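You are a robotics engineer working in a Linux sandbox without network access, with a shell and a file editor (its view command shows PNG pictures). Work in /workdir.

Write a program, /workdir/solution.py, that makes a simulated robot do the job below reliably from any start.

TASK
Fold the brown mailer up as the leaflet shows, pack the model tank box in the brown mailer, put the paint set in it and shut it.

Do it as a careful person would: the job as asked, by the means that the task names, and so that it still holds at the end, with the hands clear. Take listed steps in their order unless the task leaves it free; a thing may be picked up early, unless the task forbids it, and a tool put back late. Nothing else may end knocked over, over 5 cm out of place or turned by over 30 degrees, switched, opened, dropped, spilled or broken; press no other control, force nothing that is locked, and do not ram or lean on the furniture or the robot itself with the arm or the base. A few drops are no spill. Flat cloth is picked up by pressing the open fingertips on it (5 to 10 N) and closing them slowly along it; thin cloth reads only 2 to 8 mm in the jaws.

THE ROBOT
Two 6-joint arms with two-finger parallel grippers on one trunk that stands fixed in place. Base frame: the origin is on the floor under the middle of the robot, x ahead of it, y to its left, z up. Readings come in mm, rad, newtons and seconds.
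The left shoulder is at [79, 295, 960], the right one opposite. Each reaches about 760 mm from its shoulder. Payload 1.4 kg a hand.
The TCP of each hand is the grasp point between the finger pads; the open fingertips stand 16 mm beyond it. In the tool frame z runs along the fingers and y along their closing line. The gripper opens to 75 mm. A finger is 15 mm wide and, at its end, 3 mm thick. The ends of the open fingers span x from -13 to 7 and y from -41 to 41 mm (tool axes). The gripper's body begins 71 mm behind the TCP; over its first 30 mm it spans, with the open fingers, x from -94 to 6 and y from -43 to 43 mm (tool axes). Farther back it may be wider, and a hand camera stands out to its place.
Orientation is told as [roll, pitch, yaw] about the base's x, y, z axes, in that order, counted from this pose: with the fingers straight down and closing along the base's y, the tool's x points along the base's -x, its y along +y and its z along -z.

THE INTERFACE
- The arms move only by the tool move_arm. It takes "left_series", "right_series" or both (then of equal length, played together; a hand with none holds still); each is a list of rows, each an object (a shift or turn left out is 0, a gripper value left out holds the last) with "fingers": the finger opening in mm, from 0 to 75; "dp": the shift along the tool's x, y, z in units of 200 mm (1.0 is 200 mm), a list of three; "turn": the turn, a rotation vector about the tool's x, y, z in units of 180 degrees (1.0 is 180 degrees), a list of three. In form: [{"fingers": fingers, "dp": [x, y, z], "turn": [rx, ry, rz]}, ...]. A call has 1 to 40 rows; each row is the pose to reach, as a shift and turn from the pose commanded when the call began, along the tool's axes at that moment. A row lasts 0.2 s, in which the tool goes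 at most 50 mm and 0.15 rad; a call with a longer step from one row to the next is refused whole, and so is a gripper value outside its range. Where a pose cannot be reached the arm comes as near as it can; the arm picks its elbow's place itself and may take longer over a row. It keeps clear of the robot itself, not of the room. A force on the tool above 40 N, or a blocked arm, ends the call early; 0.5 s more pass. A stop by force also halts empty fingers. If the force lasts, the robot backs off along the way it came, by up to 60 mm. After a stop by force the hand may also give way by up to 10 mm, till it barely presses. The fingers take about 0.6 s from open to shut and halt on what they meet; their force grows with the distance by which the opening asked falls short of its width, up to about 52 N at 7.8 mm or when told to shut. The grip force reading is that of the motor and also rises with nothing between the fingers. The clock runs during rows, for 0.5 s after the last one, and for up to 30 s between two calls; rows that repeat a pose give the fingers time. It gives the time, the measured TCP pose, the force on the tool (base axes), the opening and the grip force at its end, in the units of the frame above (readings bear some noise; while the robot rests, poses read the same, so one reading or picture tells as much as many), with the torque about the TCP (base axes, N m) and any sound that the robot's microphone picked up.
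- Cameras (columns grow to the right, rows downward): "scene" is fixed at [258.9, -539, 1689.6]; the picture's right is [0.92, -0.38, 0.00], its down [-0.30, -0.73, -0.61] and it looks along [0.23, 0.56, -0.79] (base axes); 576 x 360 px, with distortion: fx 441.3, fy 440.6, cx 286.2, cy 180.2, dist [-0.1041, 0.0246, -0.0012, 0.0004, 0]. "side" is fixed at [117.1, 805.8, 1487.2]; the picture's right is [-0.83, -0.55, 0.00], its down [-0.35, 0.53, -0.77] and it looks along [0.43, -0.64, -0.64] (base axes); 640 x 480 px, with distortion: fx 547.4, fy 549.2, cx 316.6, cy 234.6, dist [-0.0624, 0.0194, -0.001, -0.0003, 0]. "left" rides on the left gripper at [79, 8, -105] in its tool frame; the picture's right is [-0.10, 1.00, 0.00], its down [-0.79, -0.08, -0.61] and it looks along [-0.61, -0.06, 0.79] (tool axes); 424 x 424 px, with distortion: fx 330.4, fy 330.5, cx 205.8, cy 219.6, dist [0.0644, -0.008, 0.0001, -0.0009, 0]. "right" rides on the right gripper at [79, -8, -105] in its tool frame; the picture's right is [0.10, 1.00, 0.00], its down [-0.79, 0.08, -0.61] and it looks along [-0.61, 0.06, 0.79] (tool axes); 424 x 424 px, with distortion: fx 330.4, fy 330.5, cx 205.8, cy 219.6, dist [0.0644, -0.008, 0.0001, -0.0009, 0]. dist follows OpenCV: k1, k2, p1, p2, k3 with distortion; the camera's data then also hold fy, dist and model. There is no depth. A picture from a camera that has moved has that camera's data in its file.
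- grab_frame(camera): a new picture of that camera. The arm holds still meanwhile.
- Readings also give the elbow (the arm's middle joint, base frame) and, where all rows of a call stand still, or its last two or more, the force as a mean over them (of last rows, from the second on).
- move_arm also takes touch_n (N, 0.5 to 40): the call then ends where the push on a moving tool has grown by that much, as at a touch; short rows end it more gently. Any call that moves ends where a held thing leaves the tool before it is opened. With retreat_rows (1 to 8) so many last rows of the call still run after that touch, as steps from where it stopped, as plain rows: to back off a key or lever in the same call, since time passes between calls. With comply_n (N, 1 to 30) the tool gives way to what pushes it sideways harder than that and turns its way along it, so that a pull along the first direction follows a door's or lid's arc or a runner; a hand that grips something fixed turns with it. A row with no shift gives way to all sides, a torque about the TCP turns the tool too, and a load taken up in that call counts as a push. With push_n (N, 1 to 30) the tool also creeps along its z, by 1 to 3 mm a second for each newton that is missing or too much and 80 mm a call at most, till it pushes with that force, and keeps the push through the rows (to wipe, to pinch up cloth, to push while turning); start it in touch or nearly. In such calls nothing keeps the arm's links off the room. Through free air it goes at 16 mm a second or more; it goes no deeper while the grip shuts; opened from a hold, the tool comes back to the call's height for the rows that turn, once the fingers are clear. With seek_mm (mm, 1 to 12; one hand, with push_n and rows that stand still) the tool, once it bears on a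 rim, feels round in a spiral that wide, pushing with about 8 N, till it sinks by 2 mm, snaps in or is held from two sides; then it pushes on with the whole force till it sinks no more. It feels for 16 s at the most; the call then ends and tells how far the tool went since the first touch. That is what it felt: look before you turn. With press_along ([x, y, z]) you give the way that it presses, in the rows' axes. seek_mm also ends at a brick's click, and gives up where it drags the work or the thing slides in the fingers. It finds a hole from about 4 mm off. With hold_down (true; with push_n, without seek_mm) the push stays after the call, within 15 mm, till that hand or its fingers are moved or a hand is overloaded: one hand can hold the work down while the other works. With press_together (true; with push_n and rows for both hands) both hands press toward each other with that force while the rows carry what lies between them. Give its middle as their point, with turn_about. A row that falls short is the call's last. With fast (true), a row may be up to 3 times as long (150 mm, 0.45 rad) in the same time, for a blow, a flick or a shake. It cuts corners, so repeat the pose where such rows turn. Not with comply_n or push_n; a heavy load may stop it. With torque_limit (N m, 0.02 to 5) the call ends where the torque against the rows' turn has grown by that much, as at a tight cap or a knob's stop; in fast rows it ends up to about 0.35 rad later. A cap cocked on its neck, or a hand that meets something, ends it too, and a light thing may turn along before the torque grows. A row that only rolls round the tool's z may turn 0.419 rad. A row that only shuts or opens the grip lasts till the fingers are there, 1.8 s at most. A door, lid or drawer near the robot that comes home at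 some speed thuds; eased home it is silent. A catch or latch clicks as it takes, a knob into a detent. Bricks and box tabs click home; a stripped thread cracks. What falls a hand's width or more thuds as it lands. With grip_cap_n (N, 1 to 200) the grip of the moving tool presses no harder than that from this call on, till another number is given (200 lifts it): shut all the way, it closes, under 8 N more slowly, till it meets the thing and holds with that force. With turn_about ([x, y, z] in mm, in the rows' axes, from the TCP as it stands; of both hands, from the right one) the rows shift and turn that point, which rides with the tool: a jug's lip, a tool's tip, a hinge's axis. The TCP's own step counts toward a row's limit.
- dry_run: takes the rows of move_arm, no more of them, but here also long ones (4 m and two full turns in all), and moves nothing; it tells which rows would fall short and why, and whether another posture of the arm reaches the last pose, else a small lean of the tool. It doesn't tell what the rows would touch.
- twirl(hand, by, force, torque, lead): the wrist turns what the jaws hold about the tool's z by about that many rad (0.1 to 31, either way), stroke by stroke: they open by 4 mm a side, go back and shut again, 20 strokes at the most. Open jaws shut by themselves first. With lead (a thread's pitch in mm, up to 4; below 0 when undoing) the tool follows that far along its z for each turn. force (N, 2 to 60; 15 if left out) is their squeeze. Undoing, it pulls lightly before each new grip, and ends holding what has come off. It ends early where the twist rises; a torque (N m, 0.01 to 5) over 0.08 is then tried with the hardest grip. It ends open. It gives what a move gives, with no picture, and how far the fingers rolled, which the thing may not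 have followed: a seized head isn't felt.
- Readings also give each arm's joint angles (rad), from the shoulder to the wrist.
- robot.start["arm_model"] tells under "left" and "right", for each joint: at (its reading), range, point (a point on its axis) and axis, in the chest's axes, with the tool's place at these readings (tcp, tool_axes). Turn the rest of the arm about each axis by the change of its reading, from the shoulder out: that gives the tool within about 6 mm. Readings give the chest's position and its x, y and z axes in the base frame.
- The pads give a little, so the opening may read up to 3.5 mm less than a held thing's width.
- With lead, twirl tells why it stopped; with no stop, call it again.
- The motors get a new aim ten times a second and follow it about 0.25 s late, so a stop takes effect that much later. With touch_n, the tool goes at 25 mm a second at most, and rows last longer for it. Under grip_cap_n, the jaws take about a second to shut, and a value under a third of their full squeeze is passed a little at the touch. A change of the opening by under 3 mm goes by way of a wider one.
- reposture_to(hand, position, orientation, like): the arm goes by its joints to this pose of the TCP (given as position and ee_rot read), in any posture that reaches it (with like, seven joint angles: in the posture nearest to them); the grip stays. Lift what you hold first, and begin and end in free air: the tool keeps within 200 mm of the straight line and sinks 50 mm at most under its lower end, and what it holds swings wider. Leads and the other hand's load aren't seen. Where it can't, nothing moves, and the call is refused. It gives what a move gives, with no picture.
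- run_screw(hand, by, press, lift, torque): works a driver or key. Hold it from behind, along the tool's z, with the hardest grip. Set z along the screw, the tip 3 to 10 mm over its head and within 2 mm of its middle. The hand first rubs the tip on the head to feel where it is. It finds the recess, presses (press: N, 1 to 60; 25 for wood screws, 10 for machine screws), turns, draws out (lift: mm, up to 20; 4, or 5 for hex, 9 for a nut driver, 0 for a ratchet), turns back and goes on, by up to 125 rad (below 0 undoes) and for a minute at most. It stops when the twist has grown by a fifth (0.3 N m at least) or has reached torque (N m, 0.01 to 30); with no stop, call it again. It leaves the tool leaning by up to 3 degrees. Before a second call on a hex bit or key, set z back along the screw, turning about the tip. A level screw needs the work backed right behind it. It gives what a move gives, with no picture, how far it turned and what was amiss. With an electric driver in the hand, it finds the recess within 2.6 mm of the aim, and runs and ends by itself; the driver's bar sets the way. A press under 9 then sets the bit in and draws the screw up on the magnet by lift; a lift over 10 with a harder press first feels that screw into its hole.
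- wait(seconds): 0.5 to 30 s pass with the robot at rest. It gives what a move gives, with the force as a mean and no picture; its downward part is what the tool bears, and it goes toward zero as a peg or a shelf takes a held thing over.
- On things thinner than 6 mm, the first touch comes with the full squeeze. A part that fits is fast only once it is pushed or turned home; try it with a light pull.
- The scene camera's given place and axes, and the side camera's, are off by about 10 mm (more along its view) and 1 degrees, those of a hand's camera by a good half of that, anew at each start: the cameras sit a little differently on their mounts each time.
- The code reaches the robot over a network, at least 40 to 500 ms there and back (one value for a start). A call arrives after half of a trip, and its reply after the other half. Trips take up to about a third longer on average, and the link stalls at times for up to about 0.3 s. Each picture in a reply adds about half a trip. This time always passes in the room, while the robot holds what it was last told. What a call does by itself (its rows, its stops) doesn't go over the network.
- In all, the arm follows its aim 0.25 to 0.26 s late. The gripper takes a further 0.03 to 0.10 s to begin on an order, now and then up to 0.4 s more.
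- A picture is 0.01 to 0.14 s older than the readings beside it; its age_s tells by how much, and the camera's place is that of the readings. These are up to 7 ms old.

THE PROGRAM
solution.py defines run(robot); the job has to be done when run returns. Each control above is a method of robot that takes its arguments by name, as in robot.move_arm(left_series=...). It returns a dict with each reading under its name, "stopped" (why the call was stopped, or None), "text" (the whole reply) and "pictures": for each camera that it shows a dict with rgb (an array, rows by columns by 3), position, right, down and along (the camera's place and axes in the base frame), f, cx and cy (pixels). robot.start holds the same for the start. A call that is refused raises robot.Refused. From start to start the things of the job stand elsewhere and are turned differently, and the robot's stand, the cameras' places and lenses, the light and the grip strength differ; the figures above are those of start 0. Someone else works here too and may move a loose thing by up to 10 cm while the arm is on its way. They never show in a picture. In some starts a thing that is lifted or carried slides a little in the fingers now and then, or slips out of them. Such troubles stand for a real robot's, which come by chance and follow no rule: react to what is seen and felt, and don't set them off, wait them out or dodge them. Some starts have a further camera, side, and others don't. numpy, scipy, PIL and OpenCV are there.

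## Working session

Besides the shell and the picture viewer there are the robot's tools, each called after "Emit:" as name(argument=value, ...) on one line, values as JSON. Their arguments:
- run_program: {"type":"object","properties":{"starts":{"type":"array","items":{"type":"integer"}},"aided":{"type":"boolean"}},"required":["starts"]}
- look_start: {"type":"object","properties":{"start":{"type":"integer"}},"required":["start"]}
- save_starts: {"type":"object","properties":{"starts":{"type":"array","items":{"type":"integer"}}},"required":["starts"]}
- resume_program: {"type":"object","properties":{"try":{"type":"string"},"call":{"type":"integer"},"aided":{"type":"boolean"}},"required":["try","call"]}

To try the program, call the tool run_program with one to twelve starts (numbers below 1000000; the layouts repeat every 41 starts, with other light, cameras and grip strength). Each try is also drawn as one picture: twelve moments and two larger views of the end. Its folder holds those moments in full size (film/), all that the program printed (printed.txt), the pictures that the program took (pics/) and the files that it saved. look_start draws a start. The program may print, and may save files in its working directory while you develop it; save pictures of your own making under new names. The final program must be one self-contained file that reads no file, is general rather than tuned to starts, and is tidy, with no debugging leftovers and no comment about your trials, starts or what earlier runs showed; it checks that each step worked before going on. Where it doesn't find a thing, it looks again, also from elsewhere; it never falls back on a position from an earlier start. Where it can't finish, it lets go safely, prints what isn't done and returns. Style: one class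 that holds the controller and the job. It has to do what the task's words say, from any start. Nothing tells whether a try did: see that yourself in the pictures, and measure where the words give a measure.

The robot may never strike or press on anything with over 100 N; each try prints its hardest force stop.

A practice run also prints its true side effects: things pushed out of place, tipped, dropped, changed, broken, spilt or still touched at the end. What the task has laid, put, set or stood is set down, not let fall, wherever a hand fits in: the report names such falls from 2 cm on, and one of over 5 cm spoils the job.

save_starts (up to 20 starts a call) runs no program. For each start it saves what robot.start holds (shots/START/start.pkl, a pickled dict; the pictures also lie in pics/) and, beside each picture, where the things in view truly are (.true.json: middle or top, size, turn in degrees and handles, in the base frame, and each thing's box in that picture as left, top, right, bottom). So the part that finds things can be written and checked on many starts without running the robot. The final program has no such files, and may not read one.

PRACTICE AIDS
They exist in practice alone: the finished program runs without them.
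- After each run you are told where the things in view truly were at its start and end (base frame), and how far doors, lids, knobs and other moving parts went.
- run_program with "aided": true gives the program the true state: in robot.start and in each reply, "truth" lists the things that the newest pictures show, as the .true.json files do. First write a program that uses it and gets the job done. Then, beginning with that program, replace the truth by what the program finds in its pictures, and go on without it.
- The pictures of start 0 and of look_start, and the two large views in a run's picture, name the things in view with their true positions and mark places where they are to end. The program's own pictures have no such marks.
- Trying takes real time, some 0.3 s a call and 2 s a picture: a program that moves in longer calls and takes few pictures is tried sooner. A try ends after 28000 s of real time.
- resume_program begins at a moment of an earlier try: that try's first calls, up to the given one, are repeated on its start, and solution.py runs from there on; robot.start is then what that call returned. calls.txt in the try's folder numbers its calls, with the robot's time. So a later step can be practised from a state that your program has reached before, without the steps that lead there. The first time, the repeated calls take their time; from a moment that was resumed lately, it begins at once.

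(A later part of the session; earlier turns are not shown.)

```bash
cd /workdir; ls; ls dev src; wc -l src/*.py dev/*.py
```

```text
dev
pics
runs
shots
solution.py
src
start0
dev:
cal.py
cal2.py
calfit.pkl
caps.npy
common.py
common_old.py
e1.py
e10.py
e2.py
e3.py
e4.py
e5.py
e6.py
e7.py
e8.py
e9.py
fing.py
fitc.py
flat.py
geom.py
go.sh
harness.py
kin.py
lib0.py
mk.py
mock.py
mont.py
p.sh
rd.py
rect.py
rect2.py
s1.py
s10.py
s2.py
s3.py
s4.py
s5.py
s6.py
s7.py
s8.py
s9.py
scan.py
survey.py
top.py
zoom.py

src:
a_head.py
b_arm.py
c_model.py
d_see.py
e_job.py
z_tail.py
   109 src/a_head.py
   267 src/b_arm.py
    84 src/c_model.py
   150 src/d_see.py
    27 src/e_job.py
     4 src/z_tail.py
    33 dev/cal.py
    30 dev/cal2.py
   152 dev/common.py
    53 dev/common_old.py
    25 dev/e1.py
    25 dev/e10.py
    16 dev/e2.py
    14 dev/e3.py
    25 dev/e4.py
    24 dev/e5.py
    33 dev/e6.py
    31 dev/e7.py
    31 dev/e8.py
    22 dev/e9.py
    24 dev/fing.py
    45 dev/fitc.py
    65 dev/flat.py
    19 dev/geom.py
    58 dev/harness.py
    27 dev/kin.py
    98 dev/lib0.py
     8 dev/mk.py
    23 dev/mock.py
    14 dev/mont.py
     3 dev/rd.py
    19 dev/rect.py
    34 dev/rect2.py
    37 dev/s1.py
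     7 dev/s10.py
     9 dev/s2.py
    22 dev/s3.py
    16 dev/s4.py
     8 dev/s5.py
    10 dev/s6.py
    15 dev/s7.py
     7 dev/s8.py
    16 dev/s9.py
    14 dev/scan.py
    17 dev/survey.py
    16 dev/top.py
     5 dev/zoom.py
  1791 total
```

```bash
cd /workdir; cat src/a_head.py src/b_arm.py
```

```text
"""Folds the mailer blank, packs the tank box and the paint set in it and shuts it.

Mailer frame: u to the right, v towards the lid, z up from the underside of the base (mm).
Hand poses are written for the right hand in that frame and mirrored for the left one.
"""
from collections import namedtuple

import cv2
import numpy as np
from scipy.ndimage import gaussian_filter, gaussian_filter1d, map_coordinates
from scipy.spatial.transform import Rotation

HANDS = ("left", "right")
SIDE = {"left": -1, "right": 1}
OTHER = {"left": "right", "right": "left"}
U, V, Z = np.eye(3)
TABLE = 750.0
CARD = 3.0
SPRING = 22.0                                   # degrees by which a crease springs back
DOWN = np.diag([-1.0, 1.0, -1.0])               # the tool's axes at zero roll, pitch and yaw
JOINTS = [0, 1, 3, 4, 5, 6]
STIFFNESS = np.array([72.0, 68.0, 67.0, 11.5, 12.0, 10.0])      # N m / rad
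SLACK = np.radians([0.18, 0.68, 0.40, 0.27, 0.34, 0.30])        # by which a joint trails its aim
FLEX = np.radians([0.0, 0.08, 0.15, 0.45, 0.0, 0.0])            # per N m, unseen by the readings
TIP = np.array([0.0, 0.0, 15.5])

# Right half of the blank: name, parent, point on the crease, direction across it, outline.
# The outline runs anticlockwise from one end of the crease to the other.
PANELS = [
    ("front", "base", (0, -51.5), (0, -1), [(-86.5, -51.5), (-86.5, -111.8), (86.5, -111.8), (86.5, -51.5)]),
    ("back", "base", (0, 51.5), (0, 1), [(86.5, 51.5), (86.5, 112.4), (-86.5, 112.4), (-86.5, 51.5)]),
    ("lid", "back", (0, 112.4), (0, 1), [(77.2, 112.4), (77.2, 212.1), (-77.2, 212.1), (-77.2, 112.4)]),
    ("tuck", "lid", (0, 212.1), (0, 1), [(73, 212.1), (73, 250), (70.5, 259), (64, 265.4), (55, 268), (-55, 268),
                                         (-64, 265.4), (-70.5, 259), (-73, 250), (-73, 212.1)]),
    ("front ear", "front", (85, -80), (1, 0), [(85, -110), (109, -108.5), (133, -94), (133, -58), (130, -55), (85, -54.5)]),
    ("back ear", "back", (85, 80), (1, 0), [(85, 54.5), (130, 55), (133, 58), (133, 94), (109, 108.5), (85, 110)]),
    ("outer", "base", (88.3, 0), (1, 0), [(88.3, -53), (149.4, -53), (149.4, 53), (88.3, 53)]),
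    ("top", "outer", (149.4, 0), (1, 0), [(149.4, -49.2), (156.1, -49.2), (156.1, 49.2), (149.4, 49.2)]),
    ("inner", "top", (156.1, 0), (1, 0), [(156.1, -49), (216, -46), (216, 46), (156.1, 49)]),
    ("wing", "lid", (77.2, 160), (1, 0), [(77.2, 115), (90, 117.8), (100, 122.7), (110.3, 130.6), (120.3, 141.7),
                                          (130.2, 157), (130, 187.5), (77.2, 206.5)]),
]
BASE = [(-88.3, -51.5), (88.3, -51.5), (88.3, 51.5), (-88.3, 51.5)]

# Layout of the estimated state: joint zeros, camera mounts, the mailer's pose, its folds, one picture's own error.
ZERO = {"left": slice(0, 6), "right": slice(6, 12)}
MOUNT = {"left": slice(12, 18), "right": slice(18, 24), "scene": slice(24, 30), "side": slice(30, 36)}
POSE, FOLDS, WOBBLE = slice(36, 42), slice(42, 58), slice(58, 64)

Spot = namedtuple("Spot", "pose opening wrench")
Panel = namedtuple("Panel", "name parent pivot axis outline normals limits")


class Trouble(Exception):
    """A step did not go as planned."""


def turn(axis, degrees):
    return cv2.Rodrigues(np.radians(degrees) * np.asarray(axis, float))[0]


def frame(rotation=np.eye(3), position=(0, 0, 0)):
    pose = np.eye(4)
    pose[:3, :3], pose[:3, 3] = rotation, position
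    return pose


def screw(x):
    return frame(cv2.Rodrigues(np.array(x[:3], float))[0], x[3:6])


def rotvec(rotation):
    return Rotation.from_matrix(rotation).as_rotvec()


def carry(pose, points):
    return np.asarray(points, float) @ pose[:3, :3].T + pose[:3, 3]


def inverse(pose):
    return frame(pose[:3, :3].T, -pose[:3, :3].T @ pose[:3, 3])


def unit(vectors):
    vectors = np.asarray(vectors, float)
    return vectors / (np.linalg.norm(vectors, axis=-1, keepdims=True) + 1e-12)


def polar(degrees):
    return np.cos(np.radians(degrees)), np.sin(np.radians(degrees))


class MailerJob:
    def __init__(self, robot):
        self.robot = robot
        self.reading = robot.start
        self.arms = {hand: self.arm_model(hand) for hand in HANDS}
        self.aim = {hand: self.read_pose(hand) for hand in HANDS}
        self.joints = {hand: self.read_joints(hand) for hand in HANDS}
        self.drift = {hand: np.zeros(6) for hand in HANDS}
        self.wrench = {hand: np.zeros(6) for hand in HANDS}
        self.opening = {hand: 75.0 for hand in HANDS}
        self.panels = self.cut_panels()
        self.index = {panel.name: k for k, panel in enumerate(self.panels)}
        self.marks = self.edge_marks()
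        self.state = np.zeros(64)
        self.spread = np.diag(np.r_[[0.04] * 12, ([0.012] * 3 + [5, 5, 8]) * 2, ([0.02] * 3 + [10, 10, 15]) * 2,
                                    [1e-4] * 28] ** 2)
        self.obstacles = []

    # ------------------------------------------------------------------ the arms

    def arm_model(self, hand):
        model, start = self.robot.start["arm_model"][hand], self.robot.start
        chest = frame(np.array(start["chest axes"], float).T, start["chest position"])
        tool = frame(Rotation.from_matrix(np.array(model["tool_axes"]).T).as_matrix(), model["tcp"])
        return {"axes": unit(np.array(model["axis"])[JOINTS] @ chest[:3, :3].T),
                "points": carry(chest, np.array(model["point"])[JOINTS]), "tool": chest @ tool,
                "at": np.array(model["at"])[JOINTS], "range": np.array(model["range"])[JOINTS]}

    def read_pose(self, hand):
        rotation = Rotation.from_euler("xyz", self.reading[hand + "_ee_rot"]).as_matrix() @ DOWN
        return frame(rotation, self.reading[hand + "_position"])

    def read_joints(self, hand):
        return np.array(self.reading[hand + "_joint angles"], float)[JOINTS]

    def chain(self, hand, joints):
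        """The tool's pose and each joint's axis and place, by the robot's own model."""
        arm, link, axes, points = self.arms[hand], np.eye(4), [], []
        for axis, point, angle in zip(arm["axes"], arm["points"], joints - arm["at"]):
            axes.append(link[:3, :3] @ axis)
            points.append(carry(link, point))
            rotation = cv2.Rodrigues(axis * angle)[0]
            link = link @ frame(rotation, point - rotation @ point)
        return link @ arm["tool"], np.array(axes), np.array(points)

    def true_chain(self, hand, joints):
        """As chain, with the calibrated joint zeros and the sag under the arm's weight."""
        tool, axes, points = self.chain(hand, joints)
        weights = np.array([[1, 1, 0, 0, 0, 0], [1, 1, 1, 0, 0, 0], [1] * 6]) * np.array([[0.012], [0.008], [0.008]])
        levers = np.array([points[2], points[3], carry(tool, (-40, 0, -140))])[:, None] - points
        load = ((levers[..., 0] * axes[:, 1] - levers[..., 1] * axes[:, 0]) * weights).sum(0)
        return self.chain(hand, joints + self.state[ZERO[hand]] + FLEX * load)

    def tool(self, hand):
        return self.true_chain(hand, self.read_joints(hand))[0]

    def solve(self, hand, pose, joints=None):
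        """Joint readings that truly bring the tool to the pose, and their least margin to a joint's end."""
        if joints is None:
            bearing = SIDE[hand] * np.arctan2(*(pose[:2, 3] - self.arms[hand]["points"][0, :2])[::-1])
            roll = SIDE[hand] * np.arctan2(pose[1, 0] + pose[0, 1], pose[1, 1] - pose[0, 0])
            joints = np.array([bearing, 0.4, 1.6, 1.0, 1.57, (bearing + roll + np.pi) % (2 * np.pi) - np.pi])
        for _ in range(40):
            tool, axes, points = self.true_chain(hand, joints)
            error = np.r_[pose[:3, 3] - tool[:3, 3], 200 * rotvec(pose[:3, :3] @ tool[:3, :3].T)]
            if np.linalg.norm(error) < 0.05:
                ends = self.arms[hand]["range"]
                return joints, min((joints - ends[:, 0]).min(), (ends[:, 1] - joints).min())
            jacobian = np.vstack([np.cross(axes, tool[:3, 3] - points).T, 200 * axes.T])
            step = np.linalg.solve(jacobian.T @ jacobian + 10 * np.eye(6), jacobian.T @ error)
            joints = joints + step / max(1.0, np.abs(step).max() / 0.4)
        return joints, -1.0

    @staticmethod
    def spot(base, point, rotation, opening, at=TIP, push=(0, 0, 0)):
        """The hand with its point `at` on `point`, pushing there; given in the frame `base`, which may be a mirrored one."""
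        axes, lever = base[:3, :3], rotation @ np.asarray(at, float)
        pose = frame(axes @ rotation @ np.diag([1.0, np.sign(np.linalg.det(axes)), 1.0]), carry(base, point - lever))
        force = axes @ np.asarray(push, float)
        return Spot(pose, opening, np.r_[force, np.cross(axes @ lever, force) / 1000])

    def here(self, hand, shift=(0, 0, 0), opening=None):
        """Where the hand is meant to be now, shifted along the base's axes."""
        pose = frame(position=shift) @ self.true_chain(hand, self.joints[hand])[0]
        return Spot(pose, self.opening[hand] if opening is None else opening, np.zeros(6))

    def move(self, pace=30.0, rest=0, cap=None, **paths):
        """Takes the hands through their spots in straight lines, by up to `pace` mm a row."""
        paths = {hand: [path] if isinstance(path, Spot) else path for hand, path in paths.items()}
        last = {hand: self.here(hand)._replace(wrench=self.wrench[hand]) for hand in paths}
        joints = {hand: self.joints[hand] for hand in paths}
        tracks = {hand: [] for hand in paths}
        for k in range(max(map(len, paths.values()))):
            goal = {hand: path[min(k, len(path) - 1)] for hand, path in paths.items()}
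            steps = {hand: inverse(last[hand].pose) @ goal[hand].pose for hand in paths}
            count = int(max(max(np.linalg.norm(step[:3, 3]) / pace, np.linalg.norm(rotvec(step[:3, :3])) / 0.12,
                                np.linalg.norm((goal[hand].wrench - last[hand].wrench)[:3]) / 8)
                            for hand, step in steps.items())) + 1
            for hand, step in steps.items():
                for part in np.arange(1, count + 1) / count:
                    pose = last[hand].pose @ screw(part * np.r_[rotvec(step[:3, :3]), step[:3, 3]])
                    joints[hand], margin = self.solve(hand, pose, joints[hand])
                    if margin < 0.01:
                        raise Trouble(f"the {hand} hand cannot reach {np.round(pose[:3, 3])}")
                    wrench = (1 - part) * last[hand].wrench + part * goal[hand].wrench
                    tracks[hand].append((joints[hand], goal[hand].opening, wrench))
            last = goal
        self.play({hand: track + track[-1:] * rest for hand, track in tracks.items()}, cap)

    def land(self, hand, goal):
        """Sets the hand down on the spot first and only then loads it; gives by how much higher it came to rest."""
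        self.move(pace=8, rest=1, **{hand: Spot(frame(position=-4 * Z) @ goal.pose, goal.opening, np.zeros(6))})
        rise = float(np.clip(self.tool(hand)[2, 3] - goal.pose[2, 3], -4, 4))
        self.move(rest=1, **{hand: goal._replace(pose=frame(position=rise * Z) @ goal.pose)})
        return rise

    def leave(self, hand, *path, pace=15):
        """Unloads the hand where it is, and only then moves it away."""
        self.move(pace=pace, **{hand: [self.here(hand)] * 2 + list(path)})

    def play(self, tracks, cap=None):
        """Runs joint tracks, aiming beyond them by what the joints' friction and the wanted push take up."""
        aims = {}
        for hand, track in tracks.items():
            before, drift, aims[hand] = self.joints[hand], self.drift[hand], []
            for joints, opening, wrench in track:
                drift = np.clip(drift + 3 * (joints - before), -SLACK, SLACK)
                tool, axes, points = self.chain(hand, joints)
                torques = np.cross(axes, tool[:3, 3] - points) @ wrench[:3] / 1000 + axes @ wrench[3:]
                ends = self.arms[hand]["range"]
                aim = np.clip(joints + drift + torques / STIFFNESS, ends[:, 0] + 0.012, ends[:, 1] - 0.012)
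                aims[hand].append(self.chain(hand, aim)[0])
                before = joints
            self.joints[hand], self.opening[hand], self.wrench[hand] = track[-1]
            self.drift[hand] = drift
        rows, last = [], dict(self.aim)
        for k in range(len(track)):
            steps = {hand: inverse(last[hand]) @ aims[hand][k] for hand in tracks}
            steps = {hand: np.r_[rotvec(step[:3, :3]), step[:3, 3]] for hand, step in steps.items()}
            count = int(max(max(np.linalg.norm(s[:3]) / 0.148, np.linalg.norm(s[3:]) / 49.5) for s in steps.values())) + 1
            rows += [{hand: (last[hand] @ screw(steps[hand] * n / count), tracks[hand][k][1]) for hand in tracks}
                     for n in range(1, count + 1)]
            last = {hand: aims[hand][k] for hand in tracks}
        for first in range(0, len(rows), 40):
            self.send(rows[first:first + 40], cap)

    def send(self, rows, cap):
        orders = {} if cap is None else {"grip_cap_n": cap}
        for hand in rows[0]:
            steps = [(inverse(self.aim[hand]) @ row[hand][0], row[hand][1]) for row in rows]
            orders[hand + "_series"] = [{"fingers": float(opening), "dp": (step[:3, 3] / 200).tolist(),
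                                         "turn": (rotvec(step[:3, :3]) / np.pi).tolist()} for step, opening in steps]
        self.reading = self.robot.move_arm(**orders)
        self.aim.update({hand: pose for hand, (pose, _) in rows[-1].items()})
        if self.reading["stopped"] or "out of reach" in self.reading["text"]:
            self.regain()

    def regain(self):
        """After a call that fell short, takes the hands' true places for their aims."""
        cause = self.reading["stopped"] or "a pose was out of reach"
        for hand in HANDS:
            self.joints[hand], self.aim[hand] = self.read_joints(hand), self.read_pose(hand)
            self.drift[hand], self.wrench[hand] = np.zeros(6), np.zeros(6)
        raise Trouble(f"a move was cut short: {cause}")

    def settle(self, *hands):
        """Nudges hands in free air until they are within a millimetre or so of where they are meant to be."""
        for _ in range(2):
            tracks = {}
            for hand in hands:
                wanted, joints = self.joints[hand], self.read_joints(hand)
                miss = self.chain(hand, wanted)[0][:3, 3] - self.chain(hand, joints)[0][:3, 3]
                if np.linalg.norm(miss) > 1.3:
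                    error, lead = wanted - joints, self.drift[hand] + wanted - joints
                    lead = np.where(lead * error > 0, np.maximum(abs(lead), 0.7 * SLACK), SLACK) * np.sign(error)
                    tracks[hand] = np.where(abs(error) > 0.001, lead, self.drift[hand])
            if not tracks:
                return
            self.drift.update(tracks)
            self.send([{hand: (self.chain(hand, self.joints[hand] + lead)[0], self.opening[hand])
                        for hand, lead in tracks.items()}], None)

    def grip(self, hand, opening, cap=None, rest=0):
        self.play({hand: [(self.joints[hand], opening, self.wrench[hand])] * (1 + rest)}, cap)
        return self.reading[hand + "_opening"]

    # ------------------------------------------------------------------ keeping clear

    @staticmethod
    def hull(hand, opening):
        """Balls (x, y, z, radius) in tool axes that make up the hand."""
        rows = [(14, -3, 1.5), (5, -11, 2.5), (-4, -18, 3), (-16, -25, 4), (-30, -33, 5.5), (-45, -45, 7.5), (-62, -70, 10)]
        balls = [(x, side * (opening / 2 + r), z, r) for z, far, r in rows for side in (-1, 1)
                 for x in np.linspace(far, 7 - r, 2 + int(-far / 12))]
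        balls += [(x, y, -86, 15) for x in np.linspace(-79, -9, 5) for y in (-28, -9, 9, 28)]
        balls += [(-44, 0, z, 35) for z in (-130, -160, -190)]
        balls += [(x, -8 * SIDE[hand], -105, r) for x, r in ((15, 12), (35, 12), (55, 12), (82, 24))]
        return np.array(balls, float)

    def balls(self, hand, joints, opening):
        """The hand, wrist and forearm as balls in the base frame."""
        tool, axes, points = self.true_chain(hand, joints)
        hull = self.hull(hand, opening)
        wrist = points[4] - axes[4] * ((points[4] - points[3]) @ axes[4])
        arm = [np.r_[wrist + axes[4] * d, 35] for d in (-67, -33, 0, 33, 67)] + [np.r_[points[3], 54]]
        arm += [np.r_[points[3] + (points[2] - points[3]) * part, 32] for part in np.linspace(0.2, 1, 6)]
        return np.vstack([np.c_[carry(tool, hull[:, :3]), hull[:, 3]], arm])

    def card_gaps(self, balls):
        """For each panel, how far the nearest ball is from it."""
        gaps = []
        for panel, pose in zip(self.panels, self.panel_poses()):
            local = carry(inverse(pose), balls[:, :3])
            beside = np.maximum((local[:, :2] @ panel.normals.T - panel.limits).max(1), 0)
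            gaps.append((np.hypot(beside, local[:, 2] - CARD / 2) - balls[:, 3]).min() - CARD / 2)
        return np.array(gaps)

    def room_gap(self, balls):
        """How far the balls are from the robot's own platform and from the things that stand about."""
        gaps = []
        for pose, half in self.obstacles + [(frame(position=(0, 0, 840)), (172, 450, 25))]:
            beyond = np.maximum(np.abs(carry(inverse(pose), balls[:, :3])) - half, 0)
            gaps.append((np.linalg.norm(beyond, axis=1) - balls[:, 3]).min())
        return min(gaps)

    @staticmethod
    def arm_gap(one, two):
        return (np.linalg.norm(one[:, None, :3] - two[:, :3], axis=2) - one[:, 3:] - two[:, 3]).min()

    def gaps(self, hand, joints, opening):
        balls, other = self.balls(hand, joints, opening), OTHER[hand]
        return np.array([(balls[:, 2] - balls[:, 3]).min() - TABLE, self.card_gaps(balls).min(), self.room_gap(balls),
                         self.arm_gap(balls, self.balls(other, self.joints[other], self.opening[other]))])

    def route(self, hand, goal):
        """A joint track to the goal that keeps clear of everything: straight if it can be, else by way of higher poses."""
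        start, (end, margin) = self.joints[hand], self.solve(hand, goal.pose)
        if margin < 0.01:
            raise Trouble(f"the {hand} hand cannot reach {np.round(goal.pose[:3, 3])}")
        openings = (self.opening[hand], goal.opening)
        ends = [self.gaps(hand, joints, opening) for joints, opening in zip((start, end), openings)]

        def lifted(joints, rise, back):
            pose = self.true_chain(hand, joints)[0]
            inward = unit((self.arms[hand]["points"][0] - pose[:3, 3]) * (1, 1, 0))
            found, margin = self.solve(hand, frame(position=rise * Z + back * inward) @ pose, joints)
            return found if margin > 0.02 else None

        def leg(first, second):
            reach = np.linalg.norm(self.chain(hand, second)[0][:3, 3] - self.chain(hand, first)[0][:3, 3])
            return list(np.linspace(first, second, int(max(reach / 40, np.abs(second - first).max() / 0.12)) + 2)[1:])

        best = (-np.inf, None)
        for rise, back in ((0, 0), (40, 0), (80, 20), (60, 80), (130, 40), (110, 120), (200, 100), (180, 180)):
            vias = [lifted(joints, rise, back) for joints in (start, end)] if rise else []
            stops = [start] + [via for via in vias if via is not None] + [end]
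            track = sum((leg(a, b) for a, b in zip(stops, stops[1:])), [])
            places = np.array([self.chain(hand, joints)[0][:3, 3] for joints in [start] + track])
            slack = np.inf
            for joints, place in zip(track, places[1:]):
                away = np.linalg.norm(place - places[[0, -1]], axis=1)
                wanted = np.minimum(22, np.min([gap - 3 + 0.15 * d for gap, d in zip(ends, away)], axis=0))
                slack = min(slack, (self.gaps(hand, joints, goal.opening) - wanted).min())
                if slack < best[0]:
                    break
            if slack > best[0]:
                best = (slack, track)
            if slack >= 0:
                break
        if best[0] < -12:
            raise Trouble(f"the {hand} hand finds no clear way")
        return [(joints, goal.opening, np.zeros(6)) for joints in best[1]]

    def travel(self, **goals):
        """Takes the hands through free air to their goals, together where they stay apart."""
        tracks = {hand: self.route(hand, goal) for hand, goal in goals.items()}
        count = max(map(len, tracks.values()))
        tracks = {hand: track + track[-1:] * (count - len(track)) for hand, track in tracks.items()}
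        if len(tracks) == 2 and min(self.arm_gap(self.balls("left", *a[:2]), self.balls("right", *b[:2]))
                                    for a, b in zip(tracks["left"], tracks["right"])) < 20:
            for hand, goal in goals.items():
                self.travel(**{hand: goal})
        else:
            self.play({hand: track + track[-1:] for hand, track in tracks.items()})
```

```bash
cd /workdir; cat src/c_model.py src/d_see.py src/e_job.py src/z_tail.py
```

```text
    # ------------------------------------------------------------------ the mailer's model

    @staticmethod
    def cut_panels():
        def panel(name, parent, pivot, across, outline):
            outline = np.array(outline, float)
            normals = unit((np.roll(outline, -1, 0) - outline) @ [[0, -1], [1, 0]])
            return Panel(name, parent, np.r_[pivot, CARD / 2], np.array([across[1], -across[0], 0.0]), outline, normals,
                         (normals * outline).sum(1))

        panels = [panel("base", None, (0, 0), (0, 0), BASE)] + [panel(*row) for row in PANELS[:4]]
        middle = [p.name for p in panels]
        for hand, side in SIDE.items():
            for name, parent, pivot, across, outline in PANELS[4:]:
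                flip = np.array([side, 1])
                panels.append(panel(f"{hand} {name}", parent if parent in middle else f"{hand} {parent}",
                                    flip * pivot, flip * across, (flip * outline)[::side]))
        return panels

    def box(self):
        return frame(Rotation.from_euler("xyz", self.state[POSE][:3]).as_matrix(), self.state[POSE][3:])

    def side(self, hand, pose=None):
        """The mailer's frame with u towards that hand."""
        return (self.box() if pose is None else pose) @ np.diag([SIDE[hand], 1.0, 1.0, 1.0])

    def crease(self, name, towards):
        """A frame on the panel's crease that rides with its parent: u along it, the way of `towards`; v across it."""
        panel = self.panels[self.index[name]]
        pose = self.panel_poses()[self.index[panel.parent]]
        along = panel.axis * np.sign(pose[:3, :3] @ panel.axis @ towards)
        return pose @ frame(np.array([along, np.cross(Z, panel.axis), Z]).T, panel.pivot * (1, 1, 0))

    def fold(self, name):
        return np.degrees(self.state[FOLDS][self.index[name] - 1])

    def panel_poses(self):
        """For each panel, the pose that takes the flat blank's coordinates to the base frame."""
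        poses = [self.box()]
        for panel, angle in zip(self.panels[1:], self.state[FOLDS]):
            rotation = cv2.Rodrigues(panel.axis * angle)[0]
            poses.append(poses[self.index[panel.parent]] @ frame(rotation, panel.pivot - rotation @ panel.pivot))
        return np.array(poses)

    def restart(self, where, values, deviations):
        """Sets part of the state anew, unrelated to all that is known."""
        where = np.arange(len(self.state))[where]
        self.state[where] = values
        self.spread[where, :] = self.spread[:, where] = 0
        self.spread[where, where] = np.square(deviations)

    def expect(self, name, degrees, doubt):
        self.restart(FOLDS.start + self.index[name] - 1, np.radians(degrees), np.radians(doubt))

    def place(self, pose, doubt):
        """Takes the mailer to lie on the table about there."""
        yaw = np.arctan2(pose[1, 0], pose[0, 0])
        self.restart(POSE, [0, 0, yaw, pose[0, 3], pose[1, 3], TABLE], [1e-3, 1e-3, doubt / 150, doubt, doubt, 0.1])

    def edge_marks(self):
        """Points along the cut edges and the creases: panel, place, direction out of the panel, whether a crease."""
        marks = []
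        for k, panel in enumerate(self.panels[1:], 1):
            corners = panel.outline
            for n, (first, second) in enumerate(zip(corners, np.roll(corners, -1, 0))):
                count = max(1, int(np.linalg.norm(second - first) / 5))
                for part in (np.arange(count) + 0.5) / count:
                    point, crease = first + part * (second - first), n == len(corners) - 1
                    beyond = point + 2.5 * panel.normals[n]
                    joined = any((p.normals @ beyond < p.limits).all() for p in self.panels)
                    notch = np.hypot(point[0], point[1] + 112) < 13
                    slot = abs(abs(point[0]) - 88) < 3 and abs(point[1]) < 14 or abs(point[0]) > 215 and abs(point[1]) < 12
                    rim = crease and panel.name.endswith(("top", "inner"))
                    if (crease or not joined) and not (notch or slot or rim):
                        marks.append((k, *point, *panel.normals[n], crease))
        marks = np.array(marks)
        flat = np.zeros((len(marks), 1))
        owners = marks[:, 0].astype(int)
        moved = np.eye(len(self.panels), dtype=bool)
        for k, panel in enumerate(self.panels[1:], 1):
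            moved[k] |= moved[self.index[panel.parent]]
        return {"panel": owners, "point": np.c_[marks[:, 1:3], flat + CARD / 2], "out": np.c_[marks[:, 3:5], flat],
                "crease": marks[:, 5] > 0, "moved": moved[owners, 1:]}

    # ------------------------------------------------------------------ seeing

    def snap(self, camera):
        return self.prepare(camera, self.robot.grab_frame(camera=camera)["pictures"][camera])

    def prepare(self, camera, picture):
        axes = Rotation.from_matrix(np.array([picture[key] for key in ("right", "down", "along")]).T).as_matrix()
        shot = {"camera": camera, "pose": frame(axes, picture["position"]), "rgb": picture["rgb"],
                "focal": np.array([picture["f"], picture.get("fy", picture["f"])]),
                "centre": np.array([picture["cx"], picture["cy"]]), "dist": np.array(picture.get("dist", np.zeros(5)))}
        if camera in HANDS:
            shot.update(joints=self.read_joints(camera), opening=self.opening[camera],
                        pose=inverse(self.read_pose(camera)) @ shot["pose"])
        colour = gaussian_filter(picture["rgb"].astype(np.float32), (0.7, 0.7, 0))
        red, green, blue = colour.transpose(2, 0, 1)
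        shot.update(red=red, brown=red - blue, card=(red - blue > 0.28 * red) & (green > 0.6 * red) & (red > 45))
        return shot

    def camera_pose(self, shot):
        """The camera's true pose, and how each of its unknowns would move it (turn, shift at the origin)."""
        camera, twists = shot["camera"], np.zeros((len(self.state), 6))
        pose = shot["pose"]
        if camera in HANDS:
            tool, axes, points = self.true_chain(camera, shot["joints"])
            twists[ZERO[camera]] = np.c_[axes, np.cross(points, axes)]
            pose = tool @ pose
        for where in (MOUNT[camera], WOBBLE):
            pose = pose @ screw(self.state[where])
            axes = pose[:3, :3].T
            twists[where] = np.block([[axes, np.cross(pose[:3, 3], axes)], [np.zeros((3, 3)), axes]])
        return pose, twists

    @staticmethod
    def project(shot, pose, points):
        local = carry(inverse(pose), points)
        x, y = (local[..., k] / np.maximum(local[..., 2], 1.0) for k in (0, 1))
        k1, k2, p1, p2, _ = shot["dist"]
        r2 = np.minimum(x * x + y * y, 1.5)
        radial = 1 + k1 * r2 + k2 * r2 * r2
        return np.stack([x * radial + 2 * p1 * x * y + p2 * (r2 + 2 * x * x),
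                         y * radial + 2 * p2 * x * y + p1 * (r2 + 2 * y * y)], -1) * shot["focal"] + shot["centre"]

    @staticmethod
    def sample(image, pixels):
        return map_coordinates(image, [pixels[..., 1], pixels[..., 0]], order=1, mode="nearest")

    def learn_fingertips(self, shot):
        """Finds the two open fingertips in a hand's picture, which tells where its camera sits."""
        where, level = MOUNT[shot["camera"]], np.median(shot["red"][shot["card"]]) if shot["card"].any() else 150
        tips = np.array([(6.0, side * (shot["opening"] / 2 + 1.4), 14.0) for side in (-1, 1)])

        def pixels(mount):
            return self.project(shot, shot["pose"] @ screw(mount), tips)

        for k, guess in enumerate(pixels(self.state[where])):
            left, top = np.maximum(guess.astype(int) - (35, 40), 0)
            window = cv2.resize(shot["red"][top:top + 90, left:left + 70], None, fx=4, fy=4, interpolation=cv2.INTER_CUBIC)
            finger = np.percentile(window[-60:], 10)
            dark = cv2.morphologyEx((window < (finger + level) / 2).astype(np.uint8), cv2.MORPH_OPEN, np.ones((7, 7)))
            labels = cv2.connectedComponents(dark)[1]
            rows, columns = np.nonzero((labels == np.bincount(labels[-1], dark[-1]).argmax()) & (dark > 0))
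            if len(rows) < 2000 or rows.min() < 8 or np.ptp(columns[rows < rows.min() + 28]) > 50:
                continue
            seen = np.array([columns[rows < rows.min() + 8].mean() - 1.5, rows.min() - 2]) / 4 + (left, top)
            now = pixels(self.state[where])[k]
            slope = np.zeros((2, len(self.state)))
            slope[:, where] = np.array([(pixels(self.state[where] + d)[k] - now) / 1e-4 for d in 1e-4 * np.eye(6)]).T
            doubt = slope @ self.spread @ slope.T + 0.7 ** 2 * np.eye(2)
            if (seen - now) @ np.linalg.solve(doubt, seen - now) < 20:
                gain = self.spread @ slope.T @ np.linalg.inv(doubt)
                self.state += gain @ (seen - now)
                self.spread -= gain @ slope @ self.spread

    def place_marks(self, eye, chosen=slice(None)):
        """The marks in the base frame, on the face that is turned to the eye, with their directions out and along."""
        poses = self.panel_poses()[self.marks["panel"][chosen]]
        points = np.einsum("nij,nj->ni", poses[:, :3, :3], self.marks["point"][chosen]) + poses[:, :3, 3]
        out, face = np.einsum("nij,nj->ni", poses[:, :3, :3], self.marks["out"][chosen]), poses[:, :3, 2]
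        face = face * np.sign(((eye - points) * face).sum(1))[:, None]
        return points + face * CARD / 2, out, face

    def hidden(self, eye, points):
        """Which points some panel hides from the eye."""
        hidden = np.zeros(len(points), bool)
        for panel, pose in zip(self.panels, self.panel_poses()):
            start, ends = carry(inverse(pose), eye), carry(inverse(pose), points)
            part = (CARD / 2 - start[2]) / (ends[:, 2] - start[2] + 1e-9)
            hits = start[:2] + part[:, None] * (ends[:, :2] - start[:2])
            hidden |= (part > 0) & (part < 1) & ((hits @ panel.normals.T - panel.limits).max(1) < 0)
        return hidden

    def find_edges(self, shot, reach):
        """Looks across each mark in view for its edge; gives the marks, the edges' pixels and their normals."""
        pose = self.camera_pose(shot)[0]
        points, out, face = self.place_marks(pose[:3, 3])
        pixels = self.project(shot, pose, points)
        normals = unit((self.project(shot, pose, points + np.cross(face, out)) - pixels) @ [[0, -1], [1, 0]])
        normals *= np.sign(((self.project(shot, pose, points + out) - pixels) * normals).sum(1))[:, None]
        size = np.array(shot["red"].shape[::-1])
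        seen = ((points - pose[:3, 3]) @ pose[:3, 2] > 30) & (np.abs(pixels - size / 2) < size / 2 - 3).all(1)
        chosen = np.nonzero(seen & ~self.hidden(pose[:3, 3], points))[0]
        steps = np.arange(-reach - 8, reach + 8.01, 0.5)
        lines = pixels[chosen, None] + normals[chosen, None] * steps[:, None]
        inside = (np.abs(lines - size / 2) < size / 2 - 3).all(-1)
        brown, red = self.sample(shot["brown"], lines), self.sample(shot["red"], lines)
        level = np.median(shot["brown"][shot["card"]]) if shot["card"].any() else 50.0
        score = -2 * gaussian_filter1d(brown, 1.5, order=1, axis=1) / level
        score *= (np.roll(brown, 8, 1) > 0.6 * level) & (np.roll(brown, -12, 1) < 0.5 * level) & (np.roll(red, -14, 1) > 75)
        valley = 150 * gaussian_filter1d(np.log(red + 1), 4, order=2, axis=1) * (brown.min(1) > 0.55 * level)[:, None]
        score = np.where(self.marks["crease"][chosen, None], valley * (reach <= 8), score)
        score *= (np.abs(steps) <= reach) & np.roll(inside, -14, 1) & np.roll(inside, 8, 1)
        best = (score * (1 - 0.3 * np.abs(steps) / reach)).argmax(1).clip(1, len(steps) - 2)
        before, peak, after = (score[np.arange(len(best)), best + k] for k in (-1, 0, 1))
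        offsets = steps[best] + 0.5 * np.clip(0.5 * (before - after) / (before - 2 * peak + after - 1e-9), -0.5, 0.5)
        found = (peak > 0.08) & (np.abs(offsets) < reach - 0.3)
        chosen = chosen[found]
        return chosen, pixels[chosen] + normals[chosen] * offsets[found, None], normals[chosen]

    def edge_errors(self, shot, chosen, edges, normals):
        """How far the marks lie from their edges (pixels), and how that changes with the state."""
        pose, twists = self.camera_pose(shot)
        points = self.place_marks(pose[:3, 3], chosen)[0]
        pixels = self.project(shot, pose, points)
        slopes = np.stack([((self.project(shot, pose, points + 0.01 * axis) - pixels) * normals).sum(1) / 0.01
                           for axis in np.eye(3)], 1)
        poses = self.panel_poses()
        axes = np.array([poses[0][:3, 0], poses[0][:3, 1], Z])
        twists = -twists
        twists[POSE] = np.block([[axes, np.cross(poses[0][:3, 3], axes)], [np.zeros((3, 3)), np.eye(3)]])
        for k, (panel, link) in enumerate(zip(self.panels[1:], poses[1:]), FOLDS.start):
            axis = link[:3, :3] @ panel.axis
            twists[k] = np.r_[axis, np.cross(carry(link, panel.pivot), axis)]
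        jacobian = np.c_[np.cross(points, slopes), slopes] @ twists.T
        jacobian[:, FOLDS] *= self.marks["moved"][chosen]
        return ((pixels - edges) * normals).sum(1), jacobian

    def fit(self, shot, reaches):
        """Draws the state towards the edges in the picture; gives the number of marks that then lie on an edge."""
        self.restart(WOBBLE, 0, [0.004] * 3 + [0.9] * 3)
        prior, knowledge = self.state.copy(), np.linalg.inv(self.spread)
        for reach in reaches:
            edges, scale = self.find_edges(shot, reach), max(0.8, reach / 4)
            for _ in range(3):
                errors, jacobian = self.edge_errors(shot, *edges)
                weights = 1 / (scale ** 2 + errors ** 2)
                curvature = knowledge + jacobian.T @ (jacobian * weights[:, None])
                self.state -= np.linalg.solve(curvature, jacobian.T @ (errors * weights) + knowledge @ (self.state - prior))
        self.spread = np.linalg.inv(curvature)
        return int((np.abs(errors) < 1.2).sum())

    # ------------------------------------------------------------------ the job

    @staticmethod
    def tilted(yaw, *tilts):
        """Tool axes in the mailer's frame: fingers down, camera `yaw` degrees from +u, then each (axis, degrees)."""
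        rotation = turn(Z, yaw) @ np.diag([1.0, -1.0, -1.0])
        for axis, degrees in tilts:
            rotation = turn(axis, degrees) @ rotation
        return rotation

    def park(self, *hands):
        self.travel(**{hand: Spot(frame(turn(Z, SIDE[hand] * 60) @ DOWN, (300, -SIDE[hand] * 300, 940)), 75, np.zeros(6))
                       for hand in hands})

    def calibrate(self):
        """Each hand looks at the flat blank from several postures, which gives its joint zeros and its camera's mount."""
        base = frame(turn(Z, -90), self.box()[:3, 3])
        views = [((110, 0, 120), 0, 10, 15), ((95, -10, 90), -80, 15, 15), ((110, 20, 80), 0, 35, -25),
                 ((110, 0, 90), -45, 5, 35), ((100, 30, 110), 30, 30, 25)]
        for n, (point, yaw, out, back) in enumerate(views):
            self.travel(**{hand: self.spot(self.side(hand, base), point, self.tilted(yaw, (V, out), (U, back)), 75)
                           for hand in HANDS})
            for hand in HANDS:
                shot = self.snap(hand)
                self.learn_fingertips(shot)
                self.fit(shot, (45, 35, 25, 15, 8, 5, 3, 3) if n < 2 else (20, 12, 6, 3, 3))


def run(robot):
    MailerJob(robot).run()
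```

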